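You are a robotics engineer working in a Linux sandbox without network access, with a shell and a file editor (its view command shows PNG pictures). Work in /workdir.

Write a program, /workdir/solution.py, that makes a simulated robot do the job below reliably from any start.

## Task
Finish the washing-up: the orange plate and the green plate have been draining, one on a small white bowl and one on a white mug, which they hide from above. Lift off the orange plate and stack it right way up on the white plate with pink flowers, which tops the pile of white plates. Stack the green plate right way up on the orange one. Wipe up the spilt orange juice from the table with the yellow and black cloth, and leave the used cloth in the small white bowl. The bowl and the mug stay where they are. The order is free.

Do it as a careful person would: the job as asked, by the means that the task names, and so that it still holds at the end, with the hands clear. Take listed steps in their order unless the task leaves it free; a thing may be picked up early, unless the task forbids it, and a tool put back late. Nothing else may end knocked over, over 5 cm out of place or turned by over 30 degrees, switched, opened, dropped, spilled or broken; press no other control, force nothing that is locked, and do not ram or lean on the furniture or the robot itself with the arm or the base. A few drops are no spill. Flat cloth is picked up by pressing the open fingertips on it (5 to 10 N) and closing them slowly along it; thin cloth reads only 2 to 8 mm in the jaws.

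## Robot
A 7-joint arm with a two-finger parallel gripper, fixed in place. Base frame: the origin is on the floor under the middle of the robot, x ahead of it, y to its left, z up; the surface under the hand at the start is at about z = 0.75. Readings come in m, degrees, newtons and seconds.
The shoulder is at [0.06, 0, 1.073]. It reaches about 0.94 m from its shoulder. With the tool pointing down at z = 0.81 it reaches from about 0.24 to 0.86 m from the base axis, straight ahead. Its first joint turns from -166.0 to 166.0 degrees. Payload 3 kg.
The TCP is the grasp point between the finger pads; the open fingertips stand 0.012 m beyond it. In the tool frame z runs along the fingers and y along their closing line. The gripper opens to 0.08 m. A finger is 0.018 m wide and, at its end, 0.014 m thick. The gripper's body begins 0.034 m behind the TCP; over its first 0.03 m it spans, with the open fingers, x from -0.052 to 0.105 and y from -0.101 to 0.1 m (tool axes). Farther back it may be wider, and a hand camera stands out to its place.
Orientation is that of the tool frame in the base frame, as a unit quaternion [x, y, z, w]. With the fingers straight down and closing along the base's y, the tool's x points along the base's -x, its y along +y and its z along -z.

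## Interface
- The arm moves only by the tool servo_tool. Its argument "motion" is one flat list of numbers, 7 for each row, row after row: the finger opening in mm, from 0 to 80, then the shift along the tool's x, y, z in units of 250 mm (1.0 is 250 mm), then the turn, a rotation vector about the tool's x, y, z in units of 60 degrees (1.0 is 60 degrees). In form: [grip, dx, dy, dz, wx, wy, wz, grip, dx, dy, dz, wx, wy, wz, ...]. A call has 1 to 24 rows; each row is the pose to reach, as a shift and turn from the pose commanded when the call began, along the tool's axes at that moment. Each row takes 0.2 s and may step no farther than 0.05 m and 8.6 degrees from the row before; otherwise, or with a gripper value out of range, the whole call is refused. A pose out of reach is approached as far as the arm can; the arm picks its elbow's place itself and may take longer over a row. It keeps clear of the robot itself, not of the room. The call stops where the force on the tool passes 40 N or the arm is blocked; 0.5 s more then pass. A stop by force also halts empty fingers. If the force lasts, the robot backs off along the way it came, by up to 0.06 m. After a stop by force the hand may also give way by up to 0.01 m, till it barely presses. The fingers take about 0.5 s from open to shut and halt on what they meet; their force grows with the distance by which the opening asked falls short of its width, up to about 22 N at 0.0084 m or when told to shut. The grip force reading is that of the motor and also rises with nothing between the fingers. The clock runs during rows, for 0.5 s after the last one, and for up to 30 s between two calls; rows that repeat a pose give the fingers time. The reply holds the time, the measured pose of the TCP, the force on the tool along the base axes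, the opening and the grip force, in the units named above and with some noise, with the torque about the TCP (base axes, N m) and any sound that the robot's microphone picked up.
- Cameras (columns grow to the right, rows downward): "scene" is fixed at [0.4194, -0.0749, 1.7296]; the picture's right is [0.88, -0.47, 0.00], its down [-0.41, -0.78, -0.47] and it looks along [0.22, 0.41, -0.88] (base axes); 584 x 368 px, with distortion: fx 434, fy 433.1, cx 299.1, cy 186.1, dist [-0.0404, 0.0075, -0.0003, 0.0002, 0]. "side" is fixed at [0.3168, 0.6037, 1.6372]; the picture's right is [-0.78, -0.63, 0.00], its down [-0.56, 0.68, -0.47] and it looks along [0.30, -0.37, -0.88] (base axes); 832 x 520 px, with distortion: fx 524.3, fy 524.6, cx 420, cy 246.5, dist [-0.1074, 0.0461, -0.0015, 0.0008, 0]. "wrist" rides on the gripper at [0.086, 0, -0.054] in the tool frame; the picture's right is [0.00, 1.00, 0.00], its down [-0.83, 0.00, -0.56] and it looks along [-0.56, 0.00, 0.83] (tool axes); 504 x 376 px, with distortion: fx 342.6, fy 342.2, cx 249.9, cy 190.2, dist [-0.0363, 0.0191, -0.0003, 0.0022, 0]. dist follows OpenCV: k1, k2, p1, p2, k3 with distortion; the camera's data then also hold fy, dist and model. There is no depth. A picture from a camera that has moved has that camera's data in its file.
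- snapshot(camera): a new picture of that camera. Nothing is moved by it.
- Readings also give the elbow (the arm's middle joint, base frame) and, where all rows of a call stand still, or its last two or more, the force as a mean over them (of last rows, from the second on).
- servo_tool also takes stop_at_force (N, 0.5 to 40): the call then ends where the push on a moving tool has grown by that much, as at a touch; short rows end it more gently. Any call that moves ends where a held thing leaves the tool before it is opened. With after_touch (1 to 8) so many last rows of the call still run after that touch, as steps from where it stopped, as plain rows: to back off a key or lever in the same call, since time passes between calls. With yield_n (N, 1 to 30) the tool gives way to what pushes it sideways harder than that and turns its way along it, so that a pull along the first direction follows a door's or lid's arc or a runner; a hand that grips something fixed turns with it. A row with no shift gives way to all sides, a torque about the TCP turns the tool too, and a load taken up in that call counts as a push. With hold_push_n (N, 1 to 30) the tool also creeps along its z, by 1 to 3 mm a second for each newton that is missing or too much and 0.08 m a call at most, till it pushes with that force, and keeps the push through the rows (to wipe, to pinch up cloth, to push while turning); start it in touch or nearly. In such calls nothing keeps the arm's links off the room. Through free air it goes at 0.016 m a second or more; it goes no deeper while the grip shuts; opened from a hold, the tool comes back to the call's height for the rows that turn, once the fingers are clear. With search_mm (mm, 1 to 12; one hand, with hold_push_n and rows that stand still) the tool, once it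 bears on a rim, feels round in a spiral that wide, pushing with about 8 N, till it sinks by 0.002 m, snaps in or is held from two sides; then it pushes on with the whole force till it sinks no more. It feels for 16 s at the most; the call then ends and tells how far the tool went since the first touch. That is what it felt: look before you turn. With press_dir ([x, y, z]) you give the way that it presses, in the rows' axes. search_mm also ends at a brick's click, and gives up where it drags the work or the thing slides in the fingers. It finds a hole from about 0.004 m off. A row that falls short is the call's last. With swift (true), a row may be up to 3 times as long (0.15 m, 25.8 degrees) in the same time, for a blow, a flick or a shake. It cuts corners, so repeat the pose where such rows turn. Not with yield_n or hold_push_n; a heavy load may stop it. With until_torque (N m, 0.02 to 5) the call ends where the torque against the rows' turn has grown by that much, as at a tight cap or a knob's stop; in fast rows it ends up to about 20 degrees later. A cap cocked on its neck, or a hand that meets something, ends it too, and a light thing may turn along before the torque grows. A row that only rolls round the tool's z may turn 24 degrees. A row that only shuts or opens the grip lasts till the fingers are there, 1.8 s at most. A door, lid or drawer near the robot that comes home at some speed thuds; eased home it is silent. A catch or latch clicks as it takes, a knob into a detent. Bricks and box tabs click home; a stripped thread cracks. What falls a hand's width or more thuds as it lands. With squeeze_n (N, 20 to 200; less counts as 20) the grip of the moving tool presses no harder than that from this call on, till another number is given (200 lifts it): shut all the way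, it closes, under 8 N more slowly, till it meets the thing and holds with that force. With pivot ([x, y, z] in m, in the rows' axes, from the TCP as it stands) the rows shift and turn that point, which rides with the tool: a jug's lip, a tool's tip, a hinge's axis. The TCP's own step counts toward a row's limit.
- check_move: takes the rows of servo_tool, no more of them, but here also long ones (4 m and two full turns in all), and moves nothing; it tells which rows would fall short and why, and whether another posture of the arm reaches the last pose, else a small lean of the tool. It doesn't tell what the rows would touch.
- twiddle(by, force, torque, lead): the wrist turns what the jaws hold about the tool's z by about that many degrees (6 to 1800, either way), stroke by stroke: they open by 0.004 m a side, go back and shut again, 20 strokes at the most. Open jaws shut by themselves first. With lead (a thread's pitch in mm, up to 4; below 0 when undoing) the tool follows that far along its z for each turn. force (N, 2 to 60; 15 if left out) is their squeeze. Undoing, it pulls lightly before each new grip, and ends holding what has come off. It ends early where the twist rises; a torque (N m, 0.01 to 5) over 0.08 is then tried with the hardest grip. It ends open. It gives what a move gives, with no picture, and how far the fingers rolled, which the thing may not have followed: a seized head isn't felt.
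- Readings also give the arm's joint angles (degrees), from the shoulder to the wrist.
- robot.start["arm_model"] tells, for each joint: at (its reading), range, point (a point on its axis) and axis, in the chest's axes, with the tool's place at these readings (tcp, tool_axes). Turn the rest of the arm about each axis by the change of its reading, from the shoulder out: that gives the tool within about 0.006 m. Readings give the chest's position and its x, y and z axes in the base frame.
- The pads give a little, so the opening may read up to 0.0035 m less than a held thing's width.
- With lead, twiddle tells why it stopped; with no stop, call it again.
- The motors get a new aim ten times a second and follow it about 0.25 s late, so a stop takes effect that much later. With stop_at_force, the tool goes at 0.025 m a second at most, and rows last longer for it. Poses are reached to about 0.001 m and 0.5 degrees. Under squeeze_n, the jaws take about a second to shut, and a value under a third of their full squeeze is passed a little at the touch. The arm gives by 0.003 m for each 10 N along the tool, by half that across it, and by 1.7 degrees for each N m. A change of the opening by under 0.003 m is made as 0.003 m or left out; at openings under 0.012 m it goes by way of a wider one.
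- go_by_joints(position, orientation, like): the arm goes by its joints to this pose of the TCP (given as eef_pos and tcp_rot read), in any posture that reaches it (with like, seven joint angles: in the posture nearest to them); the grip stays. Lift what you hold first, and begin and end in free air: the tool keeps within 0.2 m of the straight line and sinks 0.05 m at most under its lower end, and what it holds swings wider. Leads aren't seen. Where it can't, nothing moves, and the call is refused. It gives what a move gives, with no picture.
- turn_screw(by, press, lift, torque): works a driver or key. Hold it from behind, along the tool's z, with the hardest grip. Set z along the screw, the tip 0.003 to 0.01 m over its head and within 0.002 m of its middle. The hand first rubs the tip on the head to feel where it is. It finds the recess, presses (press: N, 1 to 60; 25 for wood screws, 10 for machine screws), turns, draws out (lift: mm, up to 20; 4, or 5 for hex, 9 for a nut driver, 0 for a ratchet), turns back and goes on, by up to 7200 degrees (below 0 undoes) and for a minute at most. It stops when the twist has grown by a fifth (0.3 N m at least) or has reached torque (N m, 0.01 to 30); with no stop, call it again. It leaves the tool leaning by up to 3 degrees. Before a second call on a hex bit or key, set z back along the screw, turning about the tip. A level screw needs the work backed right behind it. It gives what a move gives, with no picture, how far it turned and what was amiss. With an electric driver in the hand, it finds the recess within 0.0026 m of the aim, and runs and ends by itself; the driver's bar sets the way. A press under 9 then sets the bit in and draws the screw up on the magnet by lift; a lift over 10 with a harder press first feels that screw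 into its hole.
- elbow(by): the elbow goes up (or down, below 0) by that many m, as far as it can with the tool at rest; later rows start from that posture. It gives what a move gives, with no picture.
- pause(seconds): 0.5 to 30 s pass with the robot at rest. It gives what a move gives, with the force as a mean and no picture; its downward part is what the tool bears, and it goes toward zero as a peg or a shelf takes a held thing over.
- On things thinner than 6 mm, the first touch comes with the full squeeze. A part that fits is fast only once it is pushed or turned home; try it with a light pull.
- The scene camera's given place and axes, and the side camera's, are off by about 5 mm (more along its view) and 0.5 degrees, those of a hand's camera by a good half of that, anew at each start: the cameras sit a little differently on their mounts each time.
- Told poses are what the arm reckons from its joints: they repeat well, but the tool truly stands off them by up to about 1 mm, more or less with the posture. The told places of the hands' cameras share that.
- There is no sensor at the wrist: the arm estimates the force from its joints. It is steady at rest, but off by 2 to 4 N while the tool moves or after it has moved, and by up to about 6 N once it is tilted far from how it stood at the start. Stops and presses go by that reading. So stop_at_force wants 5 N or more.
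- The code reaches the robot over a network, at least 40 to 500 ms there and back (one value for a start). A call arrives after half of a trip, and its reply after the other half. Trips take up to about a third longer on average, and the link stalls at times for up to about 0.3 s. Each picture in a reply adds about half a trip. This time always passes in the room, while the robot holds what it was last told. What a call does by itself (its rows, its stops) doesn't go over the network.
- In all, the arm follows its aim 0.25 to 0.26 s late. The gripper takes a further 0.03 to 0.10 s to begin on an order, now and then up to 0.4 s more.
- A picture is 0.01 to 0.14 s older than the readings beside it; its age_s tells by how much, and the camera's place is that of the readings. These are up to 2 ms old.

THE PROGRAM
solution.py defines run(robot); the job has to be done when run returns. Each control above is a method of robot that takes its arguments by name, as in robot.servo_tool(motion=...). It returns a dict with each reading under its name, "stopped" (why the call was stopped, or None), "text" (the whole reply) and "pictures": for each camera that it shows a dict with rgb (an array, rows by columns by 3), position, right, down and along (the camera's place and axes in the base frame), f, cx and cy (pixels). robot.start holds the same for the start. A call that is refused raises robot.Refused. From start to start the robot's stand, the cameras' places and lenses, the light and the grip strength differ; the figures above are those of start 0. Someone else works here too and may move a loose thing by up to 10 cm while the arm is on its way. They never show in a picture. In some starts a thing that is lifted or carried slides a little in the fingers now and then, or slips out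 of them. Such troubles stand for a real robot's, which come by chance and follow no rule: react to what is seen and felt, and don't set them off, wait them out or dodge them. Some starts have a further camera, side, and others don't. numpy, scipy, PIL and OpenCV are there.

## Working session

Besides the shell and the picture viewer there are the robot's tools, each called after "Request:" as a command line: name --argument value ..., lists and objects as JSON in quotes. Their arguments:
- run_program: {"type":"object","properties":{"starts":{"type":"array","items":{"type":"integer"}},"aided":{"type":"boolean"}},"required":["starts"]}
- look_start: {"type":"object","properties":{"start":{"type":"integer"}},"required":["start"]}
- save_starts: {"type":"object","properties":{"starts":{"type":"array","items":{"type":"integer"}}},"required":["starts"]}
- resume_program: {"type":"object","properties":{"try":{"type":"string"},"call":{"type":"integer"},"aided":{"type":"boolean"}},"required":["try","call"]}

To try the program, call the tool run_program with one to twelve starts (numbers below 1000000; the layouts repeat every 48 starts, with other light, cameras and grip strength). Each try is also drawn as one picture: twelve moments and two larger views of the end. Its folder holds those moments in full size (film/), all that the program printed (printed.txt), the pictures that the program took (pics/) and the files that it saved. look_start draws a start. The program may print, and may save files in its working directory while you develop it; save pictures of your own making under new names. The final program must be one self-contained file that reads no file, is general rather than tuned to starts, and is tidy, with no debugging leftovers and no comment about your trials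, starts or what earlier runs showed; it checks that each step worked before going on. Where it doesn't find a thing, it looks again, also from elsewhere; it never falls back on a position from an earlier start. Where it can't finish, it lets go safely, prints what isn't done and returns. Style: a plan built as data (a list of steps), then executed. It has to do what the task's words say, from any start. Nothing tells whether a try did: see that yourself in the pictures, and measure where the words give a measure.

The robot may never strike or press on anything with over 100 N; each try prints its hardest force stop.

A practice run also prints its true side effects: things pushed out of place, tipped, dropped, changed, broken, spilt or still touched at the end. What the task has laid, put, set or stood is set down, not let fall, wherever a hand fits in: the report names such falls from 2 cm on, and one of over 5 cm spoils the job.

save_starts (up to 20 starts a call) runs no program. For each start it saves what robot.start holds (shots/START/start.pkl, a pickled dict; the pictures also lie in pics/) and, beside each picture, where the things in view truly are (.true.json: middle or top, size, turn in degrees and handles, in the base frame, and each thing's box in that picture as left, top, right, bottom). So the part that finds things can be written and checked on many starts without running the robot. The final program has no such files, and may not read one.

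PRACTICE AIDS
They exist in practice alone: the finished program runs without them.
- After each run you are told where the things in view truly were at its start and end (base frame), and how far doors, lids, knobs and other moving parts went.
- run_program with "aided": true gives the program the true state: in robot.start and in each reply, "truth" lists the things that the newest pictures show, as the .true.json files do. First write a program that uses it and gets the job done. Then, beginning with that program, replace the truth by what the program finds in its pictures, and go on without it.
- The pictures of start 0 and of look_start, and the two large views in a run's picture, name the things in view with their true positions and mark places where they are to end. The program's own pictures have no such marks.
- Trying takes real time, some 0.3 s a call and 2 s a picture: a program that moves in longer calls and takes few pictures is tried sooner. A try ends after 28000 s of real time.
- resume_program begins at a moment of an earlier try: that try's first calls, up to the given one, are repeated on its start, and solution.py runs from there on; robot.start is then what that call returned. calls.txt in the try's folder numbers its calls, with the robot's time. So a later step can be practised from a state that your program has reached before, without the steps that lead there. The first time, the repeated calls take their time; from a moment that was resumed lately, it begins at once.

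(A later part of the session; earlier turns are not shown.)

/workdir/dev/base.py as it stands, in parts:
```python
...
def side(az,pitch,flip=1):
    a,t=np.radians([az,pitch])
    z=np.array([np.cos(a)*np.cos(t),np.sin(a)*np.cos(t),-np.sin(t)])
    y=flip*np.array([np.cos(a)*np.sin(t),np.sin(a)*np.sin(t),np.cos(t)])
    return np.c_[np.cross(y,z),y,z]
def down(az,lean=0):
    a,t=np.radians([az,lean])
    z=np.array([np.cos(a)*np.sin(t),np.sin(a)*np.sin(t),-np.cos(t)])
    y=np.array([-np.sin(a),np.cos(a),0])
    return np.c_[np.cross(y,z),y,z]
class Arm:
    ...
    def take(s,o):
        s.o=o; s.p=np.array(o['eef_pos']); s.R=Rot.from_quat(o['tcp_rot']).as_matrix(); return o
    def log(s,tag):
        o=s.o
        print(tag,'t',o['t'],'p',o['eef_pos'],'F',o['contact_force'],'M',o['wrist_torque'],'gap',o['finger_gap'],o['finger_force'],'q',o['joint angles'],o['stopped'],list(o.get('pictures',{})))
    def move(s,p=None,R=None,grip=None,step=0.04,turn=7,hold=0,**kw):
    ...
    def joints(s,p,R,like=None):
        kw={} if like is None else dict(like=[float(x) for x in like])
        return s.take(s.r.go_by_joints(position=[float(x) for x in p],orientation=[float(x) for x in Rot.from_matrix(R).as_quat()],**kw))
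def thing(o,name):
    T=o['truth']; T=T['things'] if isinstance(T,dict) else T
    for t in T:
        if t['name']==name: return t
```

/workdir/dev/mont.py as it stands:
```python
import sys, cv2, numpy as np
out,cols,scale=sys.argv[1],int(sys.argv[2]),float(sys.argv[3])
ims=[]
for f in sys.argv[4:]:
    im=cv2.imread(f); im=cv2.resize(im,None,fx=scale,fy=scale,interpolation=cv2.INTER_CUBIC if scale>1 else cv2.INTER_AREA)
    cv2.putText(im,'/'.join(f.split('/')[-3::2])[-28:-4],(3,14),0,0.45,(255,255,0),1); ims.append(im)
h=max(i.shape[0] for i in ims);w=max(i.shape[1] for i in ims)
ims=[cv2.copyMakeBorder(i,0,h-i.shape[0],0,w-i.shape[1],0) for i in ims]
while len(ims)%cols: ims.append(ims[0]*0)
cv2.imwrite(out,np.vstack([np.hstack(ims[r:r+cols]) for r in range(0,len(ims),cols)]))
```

View /workdir/dev/m.png

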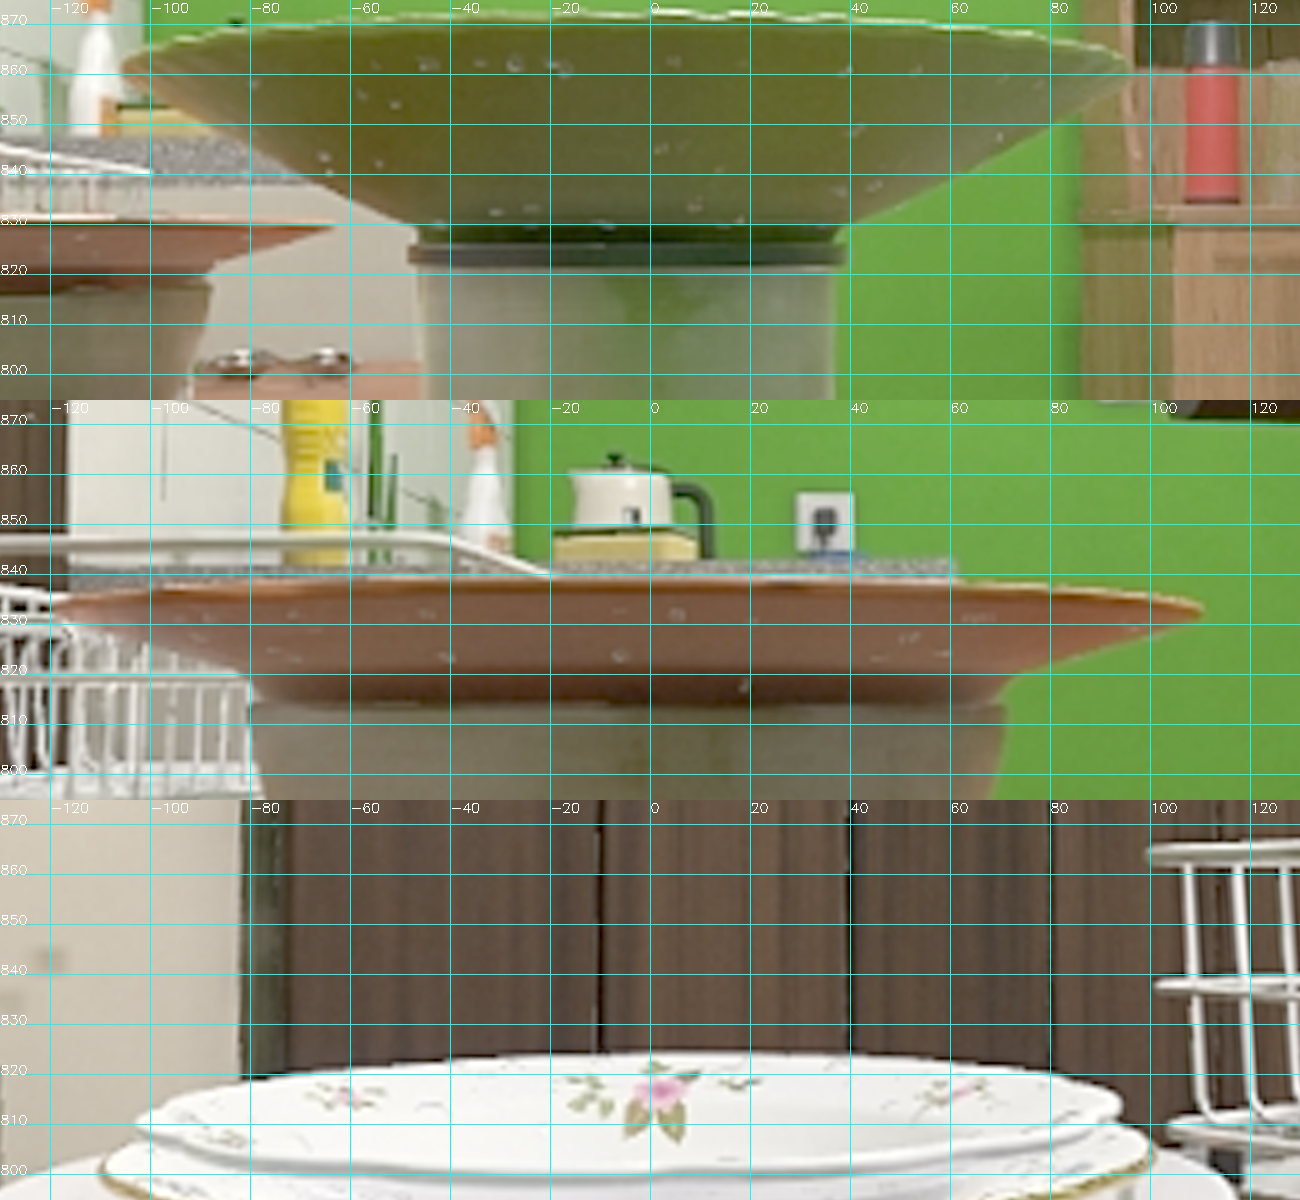

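```bash
cd /workdir; cat dev/base.py > solution.py; cat >> solution.py <<'E'
def run(robot):
    a=Arm(robot)
    def shot(tag,name,cams=('scene','wrist')):
        a.log(tag)
        for c in cams: o=robot.snapshot(camera=c)
        t=thing(o,name); 
        if t: print('    ',t['centre'],t['tilt'],t['foot_top_z'])
        return t
    pile=np.array(thing(robot.start,'flowered plate')['centre'])
    for name,r,slope,pitch,az,like,rest in (('plastic plate',0.1105,20,32,-90,[33,45,5,95,-47,89,-120],0.838),('ribbed plate',0.098,30,32,-80,[55,33,8,110,-36,90,-110],0.848)):
        t=thing(robot.start,name); c=np.array(t['centre']); top=t['foot_top_z'][1]
        depth=0.013
        u=np.array([np.cos(np.radians(az)),np.sin(np.radians(az)),0])
        R=side(az,pitch)
        g=np.r_[c[:2],top-0.002-depth*np.tan(np.radians(slope))]-u*(r-depth)
        pre=g-R[:,2]*0.05
        a.joints(pre+[0,0,0.13],R,like); a.log('over')
        a.move(pre,R,grip=35); shot('pre',name,('wrist',))
        a.move(g,R,step=0.015); shot('at',name,('wrist',))
        a.move(grip=0,hold=4); shot('shut',name)
        a.move(g+[0,0,0.07],R,step=0.015); t=shot('up',name)
        off=a.R.T@(np.array(t['centre'])-a.p); print('off',off)
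        R2=side(-35,pitch)
        goal=pile-R2@off; goal[2]=rest+0.06
        a.move(goal,R2,step=0.03,turn=5); shot('over pile',name)
        for dz in (0.02,0.01,0.0):
            goal[2]=rest+dz
            a.move(goal,R2,step=0.01,stop_at_force=6); shot('down',name,('wrist',))
        a.move(grip=14,hold=3); shot('open',name,('wrist',))
        u2=np.array([np.cos(np.radians(-35)),np.sin(np.radians(-35)),0])
        a.move(a.p-0.04*u2+[0,0,0.012],step=0.005); shot('out',name)
        a.move(a.p-0.02*u2+[0,0,0.12],step=0.03); shot('away',name,('scene',))
E
```

```text
(no output)
```

Request:
run_program --starts '[1]' --aided true

```text
start 1: the program ran to its end; ended at 50 s after 54 calls; force stops 0; side effects: none; picture: runs/004_start1/film.png
truly, at the start (base frame, m): plastic plate middle [0.58, 0.11, 0.819], turned -90.0 degrees; flowered plate middle [0.886, 0.161, 0.802], turned -90.0 degrees; ribbed plate middle [0.39, 0.25, 0.847], turned -90.0 degrees; microfibre cloth middle [0.715, 0.413, 0.768], its own corners [[0.606, 0.446, 0.755], [0.715, 0.41, 0.753], [0.763, 0.373, 0.753], [0.717, 0.41, 0.791]], 31% lying open; enamel mug middle [0.39, 0.235, 0.79], turned -90.0 degrees; tumbler middle [0.61, -0.125, 0.796], turned -90.0 degrees
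truly, at the end (base frame, m): plastic plate middle [0.878, 0.168, 0.814], turned -36.0 degrees; flowered plate middle [0.878, 0.167, 0.802], turned -90.0 degrees; ribbed plate middle [0.868, 0.172, 0.822], turned -45.0 degrees; microfibre cloth middle [0.715, 0.413, 0.768], its own corners [[0.606, 0.446, 0.755], [0.715, 0.41, 0.753], [0.763, 0.373, 0.753], [0.717, 0.41, 0.791]], 31% lying open; cereal bowl middle [0.58, 0.11, 0.784], turned -90.0 degrees; lettered plate middle [0.879, 0.167, 0.794], turned -91.0 degrees; large soup plate middle [0.881, 0.171, 0.787], turned -90.0 degrees; large soup plate middle [0.884, 0.174, 0.777], turned 40.0 degrees; hanging loop middle [0.754, 0.345, 0.753]; large soup plate middle [0.884, 0.173, 0.769], turned -80.0 degrees; enamel mug middle [0.39, 0.235, 0.79], turned -90.0 degrees; tumbler middle [0.61, -0.125, 0.796], turned -90.0 degrees
[0.763, 0.2448, 0.9777] F [0.2, 1.7, -0.2] M [0.01, -0.04, 0.13] gap 0.0145 0.0 q [25.1, 33.0, 2.0, 95.1, -77.2, 50.2, -155.6] None []
     [0.873, 0.17, 0.819] 8 [0.785, 0.853]
over t 28.2 p [0.368, 0.3757, 1.011] F [2.1, 4.1, -0.9] M [-0.26, 0.21, -0.02] gap 0.0145 0.0 q [62.7, 21.7, 1.8, 103.0, -31.5, 105.5, -119.3] None []
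pre t 29.6 p [0.3674, 0.3761, 0.8813] F [1.0, 4.1, -0.8] M [-0.2, 0.16, 0.0] gap 0.0355 0.1 q [61.0, 33.6, 2.8, 104.7, -31.5, 94.1, -112.6] None []
     [0.39, 0.25, 0.847] 0 [0.83, 0.864]
at t 31.1 p [0.375, 0.3329, 0.8542] F [0.3, 4.7, -0.1] M [-0.2, 0.09, 0.06] gap 0.0355 0.1 q [60.0, 31.6, 0.3, 113.0, -32.7, 86.8, -112.0] None []
     [0.39, 0.25, 0.847] 0 [0.83, 0.864]
shut t 33.0 p [0.3752, 0.3328, 0.8557] F [0.5, 3.1, 4.6] M [-0.78, -0.14, -0.07] gap 0.0025 38.0 q [60.3, 31.9, 0.2, 112.6, -33.1, 87.6, -111.3] None []
     [0.39, 0.251, 0.847] 0 [0.83, 0.865]
up t 34.8 p [0.3757, 0.333, 0.9224] F [1.5, 3.8, -2.2] M [-0.13, 0.02, -0.05] gap 0.0025 38.4 q [59.4, 23.7, 1.3, 113.8, -32.4, 92.5, -115.6] None []
     [0.392, 0.247, 0.906] 4 [0.88, 0.932]
off [0.00118992 0.03385367 0.08235996]
over pile t 38.8 p [0.8137, 0.2097, 0.9087] F [0.8, 1.3, -1.1] M [0.19, 0.17, 0.08] gap 0.0025 37.7 q [31.1, 45.6, -12.5, 85.8, -73.8, 40.5, -154.0] None []
     [0.885, 0.16, 0.893] 3 [0.869, 0.916]
down t 41.3 p [0.8131, 0.2102, 0.8677] F [0.3, 3.2, -1.2] M [0.02, 0.15, -0.01] gap 0.0025 37.8 q [31.3, 50.1, -13.0, 83.9, -75.3, 39.6, -150.4] None []
     [0.884, 0.161, 0.852] 3 [0.828, 0.875]
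down t 42.4 p [0.8131, 0.2104, 0.8587] F [0.4, 2.3, -0.4] M [0.15, 0.24, -0.04] gap 0.0025 37.9 q [31.3, 51.1, -13.1, 83.4, -75.6, 39.4, -149.6] None []
     [0.884, 0.161, 0.842] 3 [0.819, 0.866]
down t 43.5 p [0.8133, 0.21, 0.8478] F [0.8, 1.5, -0.2] M [0.1, 0.16, 0.05] gap 0.0025 38.3 q [31.3, 52.4, -13.2, 82.7, -75.9, 39.2, -148.8] None []
     [0.885, 0.161, 0.832] 3 [0.808, 0.855]
open t 45.2 p [0.8137, 0.21, 0.8482] F [2.6, 1.4, 1.8] M [-0.03, 0.0, 0.02] gap 0.014 0.1 q [31.3, 52.4, -13.2, 82.6, -76.0, 39.2, -148.8] None []
     [0.884, 0.162, 0.825] 4 [0.799, 0.852]
out t 47.7 p [0.7808, 0.233, 0.86] F [2.4, 1.6, -1.0] M [-0.06, 0.07, -0.01] gap 0.0145 0.0 q [35.9, 47.8, -14.5, 89.1, -75.6, 40.7, -146.4] None []
     [0.868, 0.172, 0.822] 4 [0.796, 0.847]
away t 49.5 p [0.7642, 0.2445, 0.9791] F [1.2, 2.8, -0.3] M [-0.1, -0.02, 0.06] gap 0.0145 0.0 q [36.7, 33.7, -12.4, 95.3, -71.1, 45.6, -156.2] None []
     [0.868, 0.172, 0.822] 4 [0.796, 0.847]
```

```bash
cd /workdir; head -22 runs/004_start1/printed.txt; ls runs/004_start1/pics/*.png | xargs -n1 basename | tr '\n' ' '; python3 dev/mont.py dev/m.png 5 0.7 $(ls runs/004_start1/pics/*wrist.png | tail -n +2)
```

```text
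over t 4.2 p [0.5803, 0.2496, 0.9869] F [1.7, 3.6, 0.2] M [-0.13, 0.18, -0.08] gap 0.08 0.0 q [35.5, 32.7, 5.7, 90.5, -43.2, 101.1, -129.1] None []
pre t 5.6 p [0.5799, 0.2504, 0.8573] F [1.2, 4.5, -1.3] M [-0.37, -0.01, -0.02] gap 0.0352 0.0 q [34.9, 44.4, 5.6, 90.4, -44.2, 92.2, -121.7] None []
     [0.58, 0.11, 0.819] 0 [0.802, 0.837]
at t 7.1 p [0.5797, 0.2076, 0.8296] F [0.3, 5.0, -0.3] M [-0.45, 0.04, 0.1] gap 0.0352 0.1 q [32.1, 43.4, 4.5, 97.0, -46.2, 86.2, -120.0] None []
     [0.58, 0.11, 0.819] 0 [0.802, 0.837]
shut t 9.0 p [0.5801, 0.2062, 0.8325] F [1.2, 2.8, 5.2] M [-1.13, 0.15, -0.1] gap 0.0067 37.5 q [32.5, 43.8, 4.2, 96.2, -46.3, 87.7, -120.0] None []
     [0.58, 0.11, 0.819] 0 [0.801, 0.838]
up t 10.9 p [0.5793, 0.2068, 0.8969] F [1.8, 3.1, -2.4] M [-0.14, 0.09, -0.06] gap 0.003 37.9 q [31.4, 35.4, 5.4, 99.5, -45.1, 89.4, -123.8] None []
     [0.58, 0.118, 0.859] 16 [0.811, 0.907]
off [0.00061091 0.01688212 0.09506293]
over pile t 13.9 p [0.8122, 0.2132, 0.8992] F [-0.5, 4.4, -1.2] M [-0.02, -0.09, -0.03] gap 0.003 37.4 q [22.2, 45.9, 0.0, 85.0, -82.1, 46.2, -151.8] None []
     [0.886, 0.162, 0.862] 15 [0.815, 0.91]
down t 16.4 p [0.8133, 0.2113, 0.8593] F [1.5, 2.1, 1.0] M [-0.27, -0.08, -0.17] gap 0.003 37.8 q [23.1, 50.5, -1.3, 82.9, -84.6, 45.6, -147.6] None []
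     [0.887, 0.16, 0.825] 13 [0.781, 0.869]
down t 17.8 p [0.8126, 0.2123, 0.8548] F [1.3, 4.4, 3.0] M [-0.41, -0.24, -0.27] gap 0.003 38.0 q [23.4, 50.9, -1.6, 82.9, -85.2, 45.4, -146.7] stopped in row 2: the force on the tool changed by as much as was asked; the commanded pose now lies on the row's line, as far along as the tool got []
     [0.887, 0.16, 0.823] 12 [0.782, 0.864]
down t 19.3 p [0.8116, 0.2131, 0.8481] F [1.1, 2.9, 3.2] M [-0.44, -0.39, -0.06] gap 0.004 38.0 q [23.5, 51.6, -1.7, 82.6, -85.2, 45.3, -146.9] stopped in row 2: the force on the tool changed by as much as was asked; the commanded pose now lies on the row's line, as far along as the tool got []
     [0.887, 0.161, 0.821] 9 [0.786, 0.856]
open t 21.5 p [0.812, 0.2131, 0.8478] F [1.1, 2.5, 0.1] M [0.07, 0.14, -0.03] gap 0.0145 0.1 q [23.4, 51.6, -1.6, 82.5, -85.1, 45.2, -146.9] None []
     [0.886, 0.161, 0.82] 7 [0.789, 0.852]
out t 24.0 p [0.7792, 0.2341, 0.8586] F [0.5, 0.8, 0.2] M [0.03, -0.01, 0.11] gap 0.0145 0.0 q [25.2, 46.7, -0.4, 89.0, -83.9, 46.7, -145.9] None []
     [0.873, 0.17, 0.819] 8 [0.785, 0.853]
000_scene.png 000_side.png 000_wrist.png 004_wrist.png 006_wrist.png 008_scene.png 009_wrist.png 011_scene.png 012_wrist.png 014_scene.png 015_wrist.png 017_wrist.png 019_wrist.png 022_wrist.png 024_wrist.png 026_scene.png 027_wrist.png 029_scene.png 032_wrist.png 035_wrist.png 037_scene.png 038_wrist.png 040_scene.png 041_wrist.png 043_scene.png 044_wrist.png 046_wrist.png 048_wrist.png 050_wrist.png 053_wrist.png 055_scene.png 056_wrist.png 058_scene.png 
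```

View /workdir/dev/m.png

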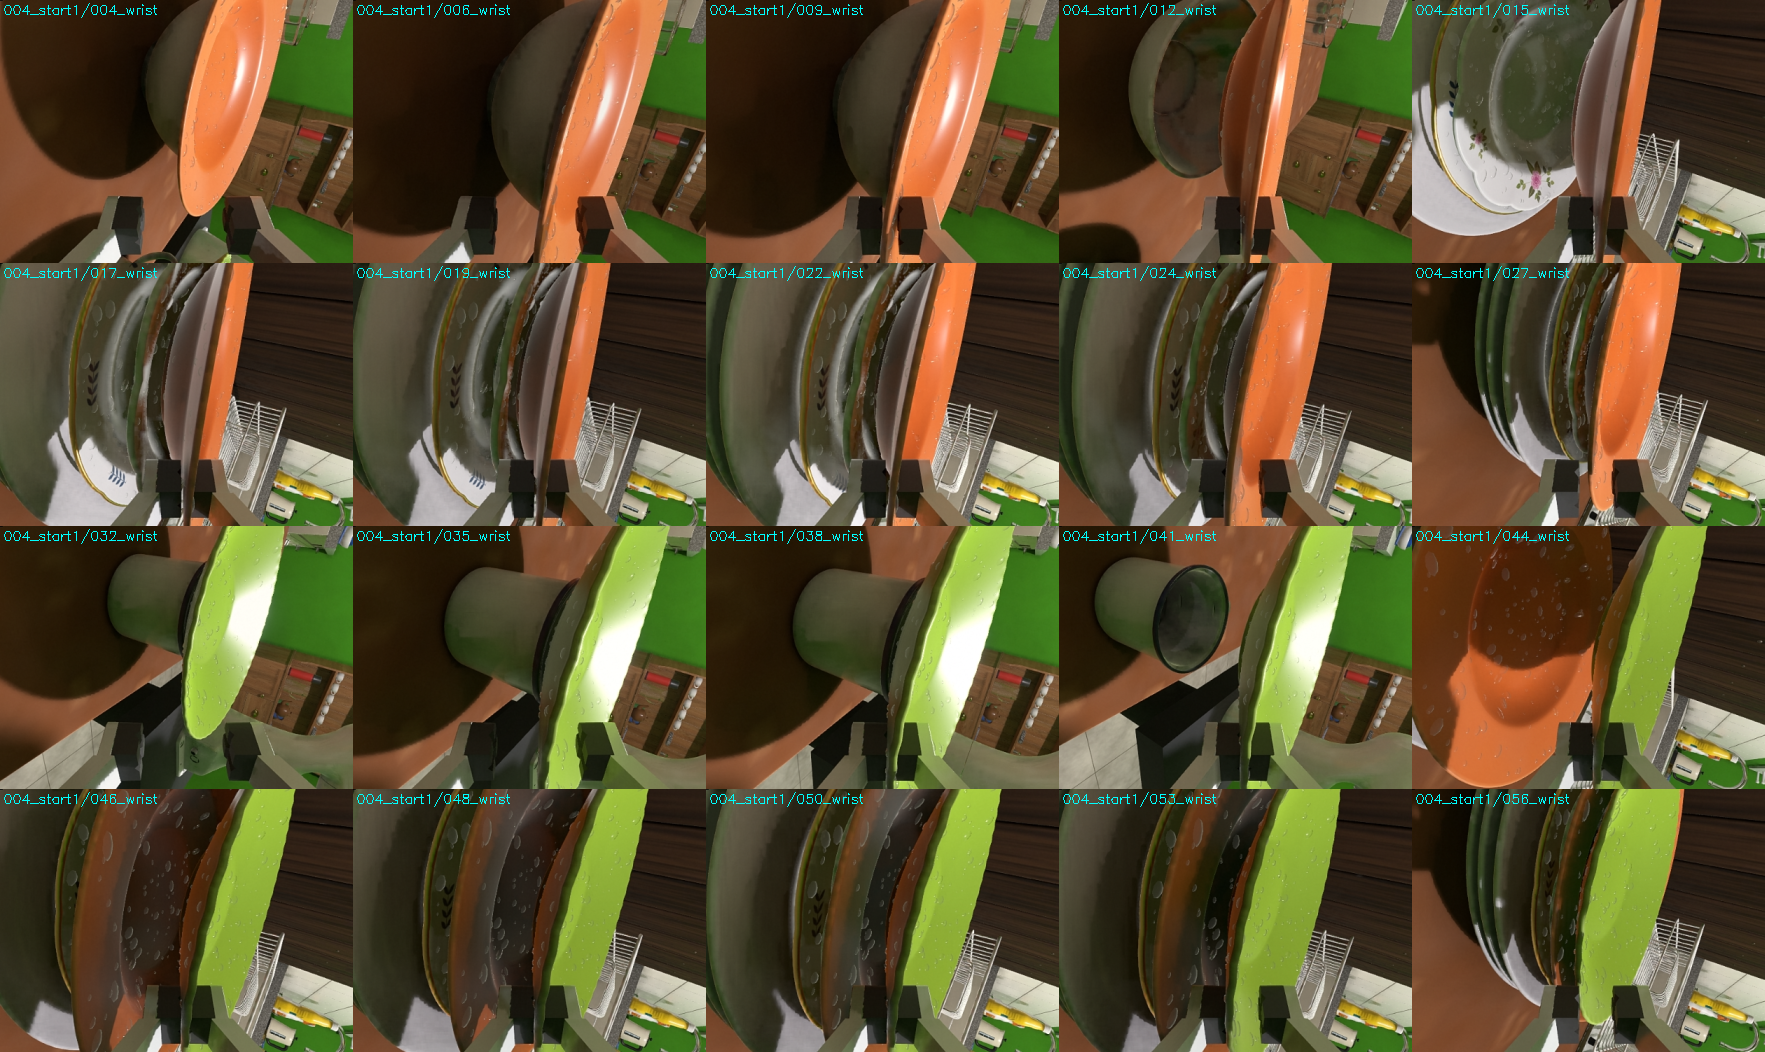

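View /workdir/runs/004_start1/film.png

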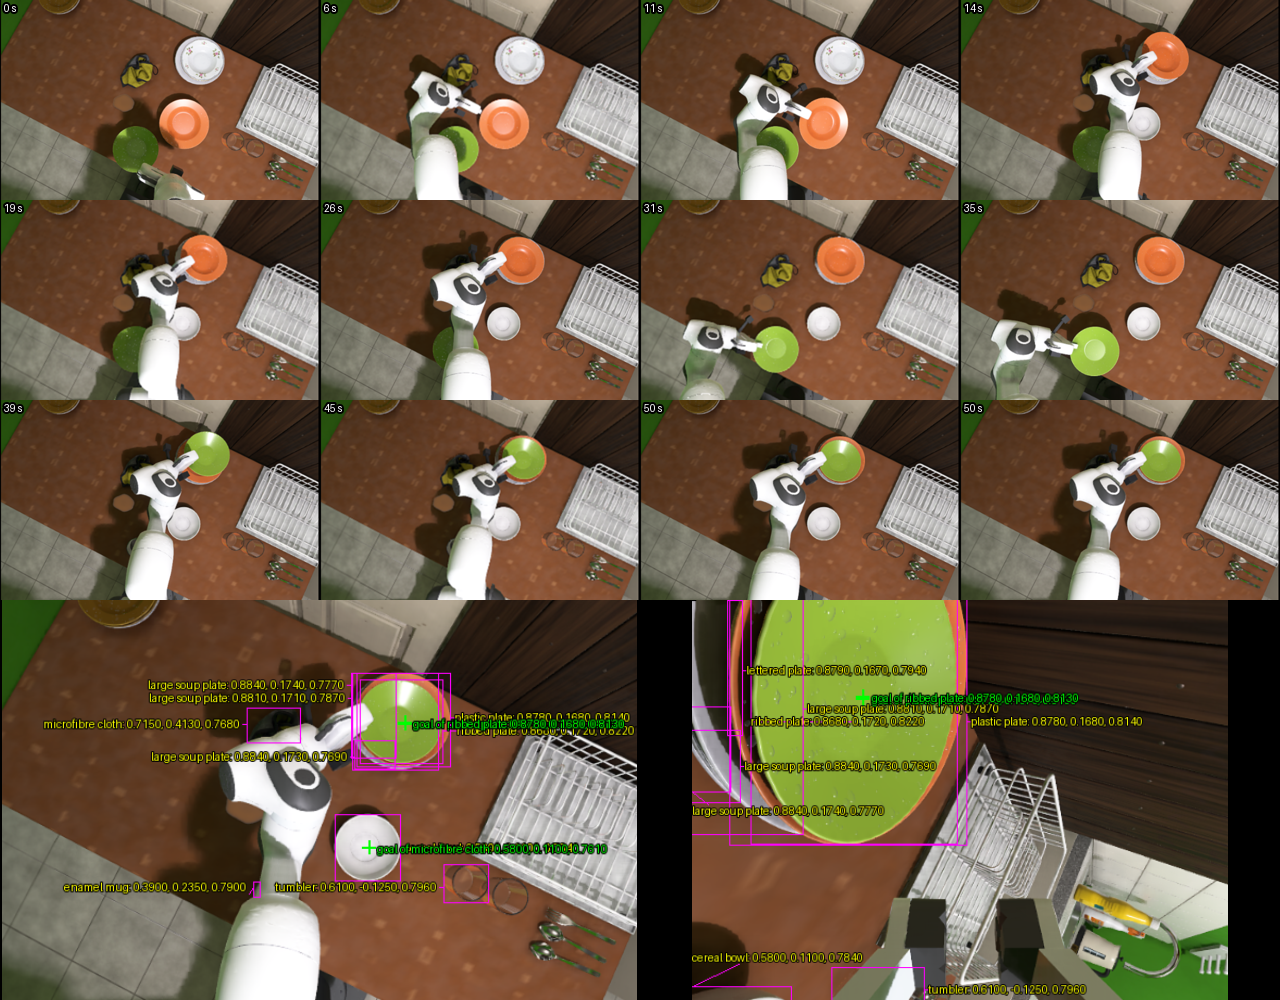

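```bash
cd /workdir; cat dev/base.py > solution.py; cat >> solution.py <<'E'
def run(robot):
    a=Arm(robot)
    def shot(tag,name='microfibre cloth',cams=('scene','side','wrist')):
        a.log(tag)
        for c in cams: o=robot.snapshot(camera=c)
        t=thing(o,name); 
        if t: print('    ',t)
        return t
    y0=0.11
    c=np.array([0.705,y0+0.295,0.75]); s=np.array([0.565,y0+0.3,0.75]); R=down(0)
    a.grip=80
    a.joints([0.6,y0+0.3,1.02],R,[30,20,0,100,0,60,30]); shot('look',cams=('wrist',))
    a.move(c+[0,0,0.09],R); a.log('over')
    a.move(c+[0,0,0.005],R,step=0.01,stop_at_force=7); shot('pressed')
    for g in (60,40,20,0): a.move(grip=g,hold=1); a.log('closing')
    a.move(grip=0,hold=3); shot('shut',cams=('wrist',))
    a.move(c+[0,0,0.2],R,step=0.02); shot('up')
    a.move(s+[0,0,0.2],R,step=0.02)
    a.move(s+[0,0,0.07],R,step=0.02); shot('lower',cams=('side',))
    a.move(s+[0,0,0.005],R,step=0.01,stop_at_force=7); shot('press')
    for k in range(2):
        rows=[]
        for i in range(1,25):
            r=min(0.035,0.006*i); an=i*np.pi/6
            rows+=[0,r*np.cos(an)/.25,r*np.sin(an)/.25,0,0,0,0]
        rows[-6:-4]=[0,0]
        a.take(robot.servo_tool(motion=[float(x) for x in rows],hold_push_n=7)); print(a.o['text']); shot('wiped',cams=('wrist',))
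    a.move(s+[0,0,0.22],R,step=0.02); shot('up')
    b=np.array([0.58,y0,0.75])
    a.move(b+[0,0,0.25],R,step=0.02); shot('over bowl')
    a.move(b+[0,0,0.06],R,step=0.01,stop_at_force=6); shot('in bowl')
    a.move(grip=60,hold=3)
    a.move(b+[0,0,0.25],R,step=0.02); 
    a.move(b+[-0.1,0.1,0.3],R,step=0.04); shot('end')
    a.move(b+[-0.1,0.3,0.25],R,step=0.04); shot('end',cams=('wrist',))
E
```

```text
(no output)
```

Request:
resume_program --try "runs/004_start1" --call 53 --aided true

```text
start 1: the program ran to its end; ended at 119 s after 48 calls; force stops 0; side effects: none; picture: runs/005_start1/film.png
truly, at the start (base frame, m): plastic plate middle [0.58, 0.11, 0.819], turned -90.0 degrees; flowered plate middle [0.886, 0.161, 0.802], turned -90.0 degrees; ribbed plate middle [0.39, 0.25, 0.847], turned -90.0 degrees; microfibre cloth middle [0.715, 0.413, 0.768], its own corners [[0.606, 0.446, 0.755], [0.715, 0.41, 0.753], [0.763, 0.373, 0.753], [0.717, 0.41, 0.791]], 31% lying open; enamel mug middle [0.39, 0.235, 0.79], turned -90.0 degrees; tumbler middle [0.61, -0.125, 0.796], turned -90.0 degrees
truly, at the end (base frame, m): plastic plate middle [0.878, 0.168, 0.814], turned -36.0 degrees; flowered plate middle [0.878, 0.167, 0.802], turned -90.0 degrees; ribbed plate middle [0.868, 0.172, 0.822], turned -45.0 degrees; microfibre cloth middle [0.588, 0.112, 0.795], its own corners [[0.541, 0.142, 0.777], [0.595, 0.129, 0.793], [0.562, 0.065, 0.775], [0.579, 0.125, 0.848]], 17% lying open; cereal bowl middle [0.58, 0.11, 0.784], turned -90.0 degrees; enamel mug middle [0.39, 0.235, 0.79], turned -90.0 degrees; hanging loop middle [0.556, 0.089, 0.767]
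truly, parts that move: room door turns from 0 (shut) to 85 (open) degrees: 0 at the start, 0 to 0 on the way, 0 at the end
], [0.527, 0.326, 0.755]], 'top_z': 0.799, 'own_corners': [[0.528, 0.465, 0.752], [0.569, 0.413, 0.756], [0.522, 0.332, 0.752], [0.569, 0.416, 0.795]], 'lies_open': 0.36}
up t 97.0 p [0.5653, 0.409, 0.9653] F [-0.4, 0.2, -3.0] M [-0.02, 0.01, 0.05] gap 0.0107 38.0 q [36.6, 23.6, 2.7, 102.1, -1.4, 54.3, 39.6] None []
     {'name': 'microfibre cloth', 'centre': [0.57, 0.409, 0.917], 'corners': [[0.647, 0.403, 0.92], [0.497, 0.455, 0.907], [0.489, 0.426, 0.927], [0.604, 0.354, 0.887]], 'top_z': 0.988, 'own_corners': [[0.517, 0.452, 0.804], [0.571, 0.413, 0.949], [0.542, 0.367, 0.859], [0.572, 0.412, 0.988]], 'lies_open': 0.15}
over bowl t 101.1 p [0.5797, 0.1102, 1.0002] F [-1.7, 0.2, -0.3] M [0.18, -0.18, 0.19] gap 0.0107 37.7 q [18.9, 2.0, -7.0, 127.3, 0.4, 50.7, 11.8] None []
     {'name': 'microfibre cloth', 'centre': [0.585, 0.111, 0.951], 'corners': [[0.662, 0.107, 0.955], [0.513, 0.158, 0.941], [0.503, 0.128, 0.961], [0.621, 0.056, 0.922]], 'top_z': 1.023, 'own_corners': [[0.533, 0.152, 0.838], [0.585, 0.114, 0.984], [0.553, 0.071, 0.895], [0.586, 0.113, 1.023]], 'lies_open': 0.15}
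in bowl t 109.7 p [0.5803, 0.1098, 0.8103] F [-1.5, -1.4, 0.3] M [0.17, -0.19, 0.03] gap 0.0107 38.1 q [16.9, 24.1, -4.6, 130.5, 4.5, 25.4, 8.4] None []
     {'name': 'microfibre cloth', 'centre': [0.588, 0.111, 0.792], 'corners': [[0.65, 0.098, 0.832], [0.598, 0.161, 0.784], [0.517, 0.122, 0.806], [0.623, 0.055, 0.82]], 'top_z': 0.836, 'own_corners': [[0.541, 0.142, 0.777], [0.586, 0.113, 0.794], [0.563, 0.065, 0.775], [0.584, 0.116, 0.832]], 'lies_open': 0.15}
end t 115.6 p [0.4806, 0.2101, 1.0503] F [-0.8, -0.6, -0.9] M [0.18, -0.06, 0.14] gap 0.06 0.1 q [24.1, -11.8, 2.4, 135.1, 0.3, 56.7, 26.7] None []
     {'name': 'microfibre cloth', 'centre': [0.588, 0.112, 0.795], 'corners': [[0.651, 0.099, 0.832], [0.601, 0.167, 0.801], [0.517, 0.125, 0.807], [0.557, 0.064, 0.794]], 'top_z': 0.848, 'own_corners': [[0.541, 0.142, 0.777], [0.595, 0.129, 0.793], [0.562, 0.065, 0.775], [0.579, 0.125, 0.848]], 'lies_open': 0.17}
end t 118.5 p [0.4797, 0.4103, 0.9996] F [-1.1, -0.5, -1.3] M [0.18, -0.15, -0.02] gap 0.06 0.0 q [32.6, 11.2, 12.2, 115.3, -2.8, 54.0, 46.1] None []
     {'name': 'microfibre cloth', 'centre': [0.588, 0.112, 0.795], 'corners': [[0.651, 0.099, 0.832], [0.601, 0.167, 0.801], [0.517, 0.125, 0.807], [0.557, 0.064, 0.794]], 'top_z': 0.848, 'own_corners': [[0.541, 0.142, 0.777], [0.595, 0.129, 0.793], [0.562, 0.065, 0.775], [0.579, 0.125, 0.848]], 'lies_open': 0.17}
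```

```bash
cd /workdir; head -36 runs/005_start1/printed.txt | grep -v "^     {" | cut -c1-200; P=runs/005_start1/pics; python3 dev/mont.py dev/m.png 4 0.85 $(ls $P/*wrist.png | tail -12); python3 dev/mont.py dev/m2.png 3 0.7 $(ls $P/*side.png | tail -8) $(ls $P/*scene.png | tail -1)
```

```text
look t 54.9 p [0.6001, 0.4102, 1.0198] F [0.2, -1.1, -1.1] M [0.17, -0.08, 0.11] gap 0.0145 0.0 q [36.3, 25.3, 1.1, 91.1, -0.5, 63.6, 37.5] None []
over t 56.9 p [0.7047, 0.4047, 0.8401] F [-1.4, 0.5, 0.3] M [0.03, -0.15, 0.19] gap 0.08 0.1 q [31.9, 55.1, 0.3, 67.7, -0.3, 57.4, 32.2] None []
pressed t 60.7 p [0.7067, 0.4052, 0.7751] F [-0.9, 0.1, 1.3] M [0.05, -0.09, 0.06] gap 0.08 0.0 q [31.9, 62.2, 0.3, 64.9, -0.5, 52.6, 32.2] stopped in row 9: the force on the tool changed by as much a
closing t 66.9 p [0.7062, 0.4049, 0.7746] F [-1.1, -0.6, 1.3] M [0.06, -0.19, 0.05] gap 0.0605 1.0 q [32.0, 62.0, 0.2, 65.4, -0.6, 52.1, 32.4] None []
closing t 68.8 p [0.7059, 0.4048, 0.7743] F [-1.2, 0.1, 1.7] M [-0.03, -0.17, 0.02] gap 0.0382 1.2 q [32.0, 62.3, 0.2, 64.8, -0.5, 52.9, 32.3] None []
closing t 70.2 p [0.7062, 0.4047, 0.7746] F [-1.0, 0.4, 2.1] M [-0.03, -0.14, 0.14] gap 0.0198 3.8 q [31.8, 62.3, 0.4, 64.8, -0.3, 52.9, 32.0] None []
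closing t 71.8 p [0.7061, 0.405, 0.775] F [-0.8, 0.2, 2.9] M [-0.01, -0.07, 0.16] gap 0.0112 37.6 q [31.9, 62.2, 0.4, 64.8, -0.4, 52.9, 32.1] None []
shut t 73.2 p [0.7061, 0.405, 0.775] F [-0.8, 0.4, 2.7] M [-0.02, -0.08, 0.17] gap 0.0112 37.7 q [31.9, 62.2, 0.4, 64.8, -0.4, 52.9, 32.1] None []
up t 75.8 p [0.7044, 0.4045, 0.9475] F [-1.4, 0.8, -1.6] M [-0.03, -0.15, 0.18] gap 0.011 38.0 q [31.7, 46.9, 0.6, 66.1, -0.4, 67.0, 32.2] None []
lower t 80.1 p [0.5655, 0.4107, 0.8206] F [-1.8, -1.1, -1.1] M [0.32, -0.15, 0.17] gap 0.011 37.7 q [37.2, 37.3, 2.0, 103.8, -1.9, 38.8, 40.5] None []
press t 82.9 p [0.5657, 0.4103, 0.7814] F [-1.0, -0.1, 1.6] M [0.12, -0.17, 0.1] gap 0.011 37.9 q [37.2, 42.0, 1.9, 102.6, -2.1, 35.2, 40.6] stopped in row 6: the force on the tool changed by as much 
t: 88.7
eef_pos: [0.5638, 0.4094, 0.7727]
tcp_rot: [0.002, 1.0, -0.002, -0.002]
contact_force: [-6.1, -3.0, 9.6]
wrist_torque: [0.03, -0.05, 0.15]
finger_gap: 0.011
finger_force: 38.4
joint angles: [37.4, 43.0, 1.8, 102.3, -2.1, 35.1, 40.7]
elbow: [0.2768, 0.169, 1.2481]
joints allow a turn about the tool's z of: [110.0, -280.0]
chest position: [-0.0003, -0.0003, 1.073]
chest axes: [[1.0, 0.0001, 0.0002], [-0.0001, 1.0, 0.0001], [-0.0002, -0.0001, 1.0]]
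wiped t 88.7 p [0.5638, 0.4094, 0.7727] F [-6.1, -3.0, 9.6] M [0.03, -0.05, 0.15] gap 0.011 38.4 q [37.4, 43.0, 1.8, 102.3, -2.1, 35.1, 40.7] None []
t: 94.2
eef_pos: [0.5638, 0.4094, 0.7729]
tcp_rot: [0.003, 1.0, -0.002, -0.002]
contact_force: [-5.8, -3.4, 7.4]
wrist_torque: [0.15, -0.27, 0.09]
```

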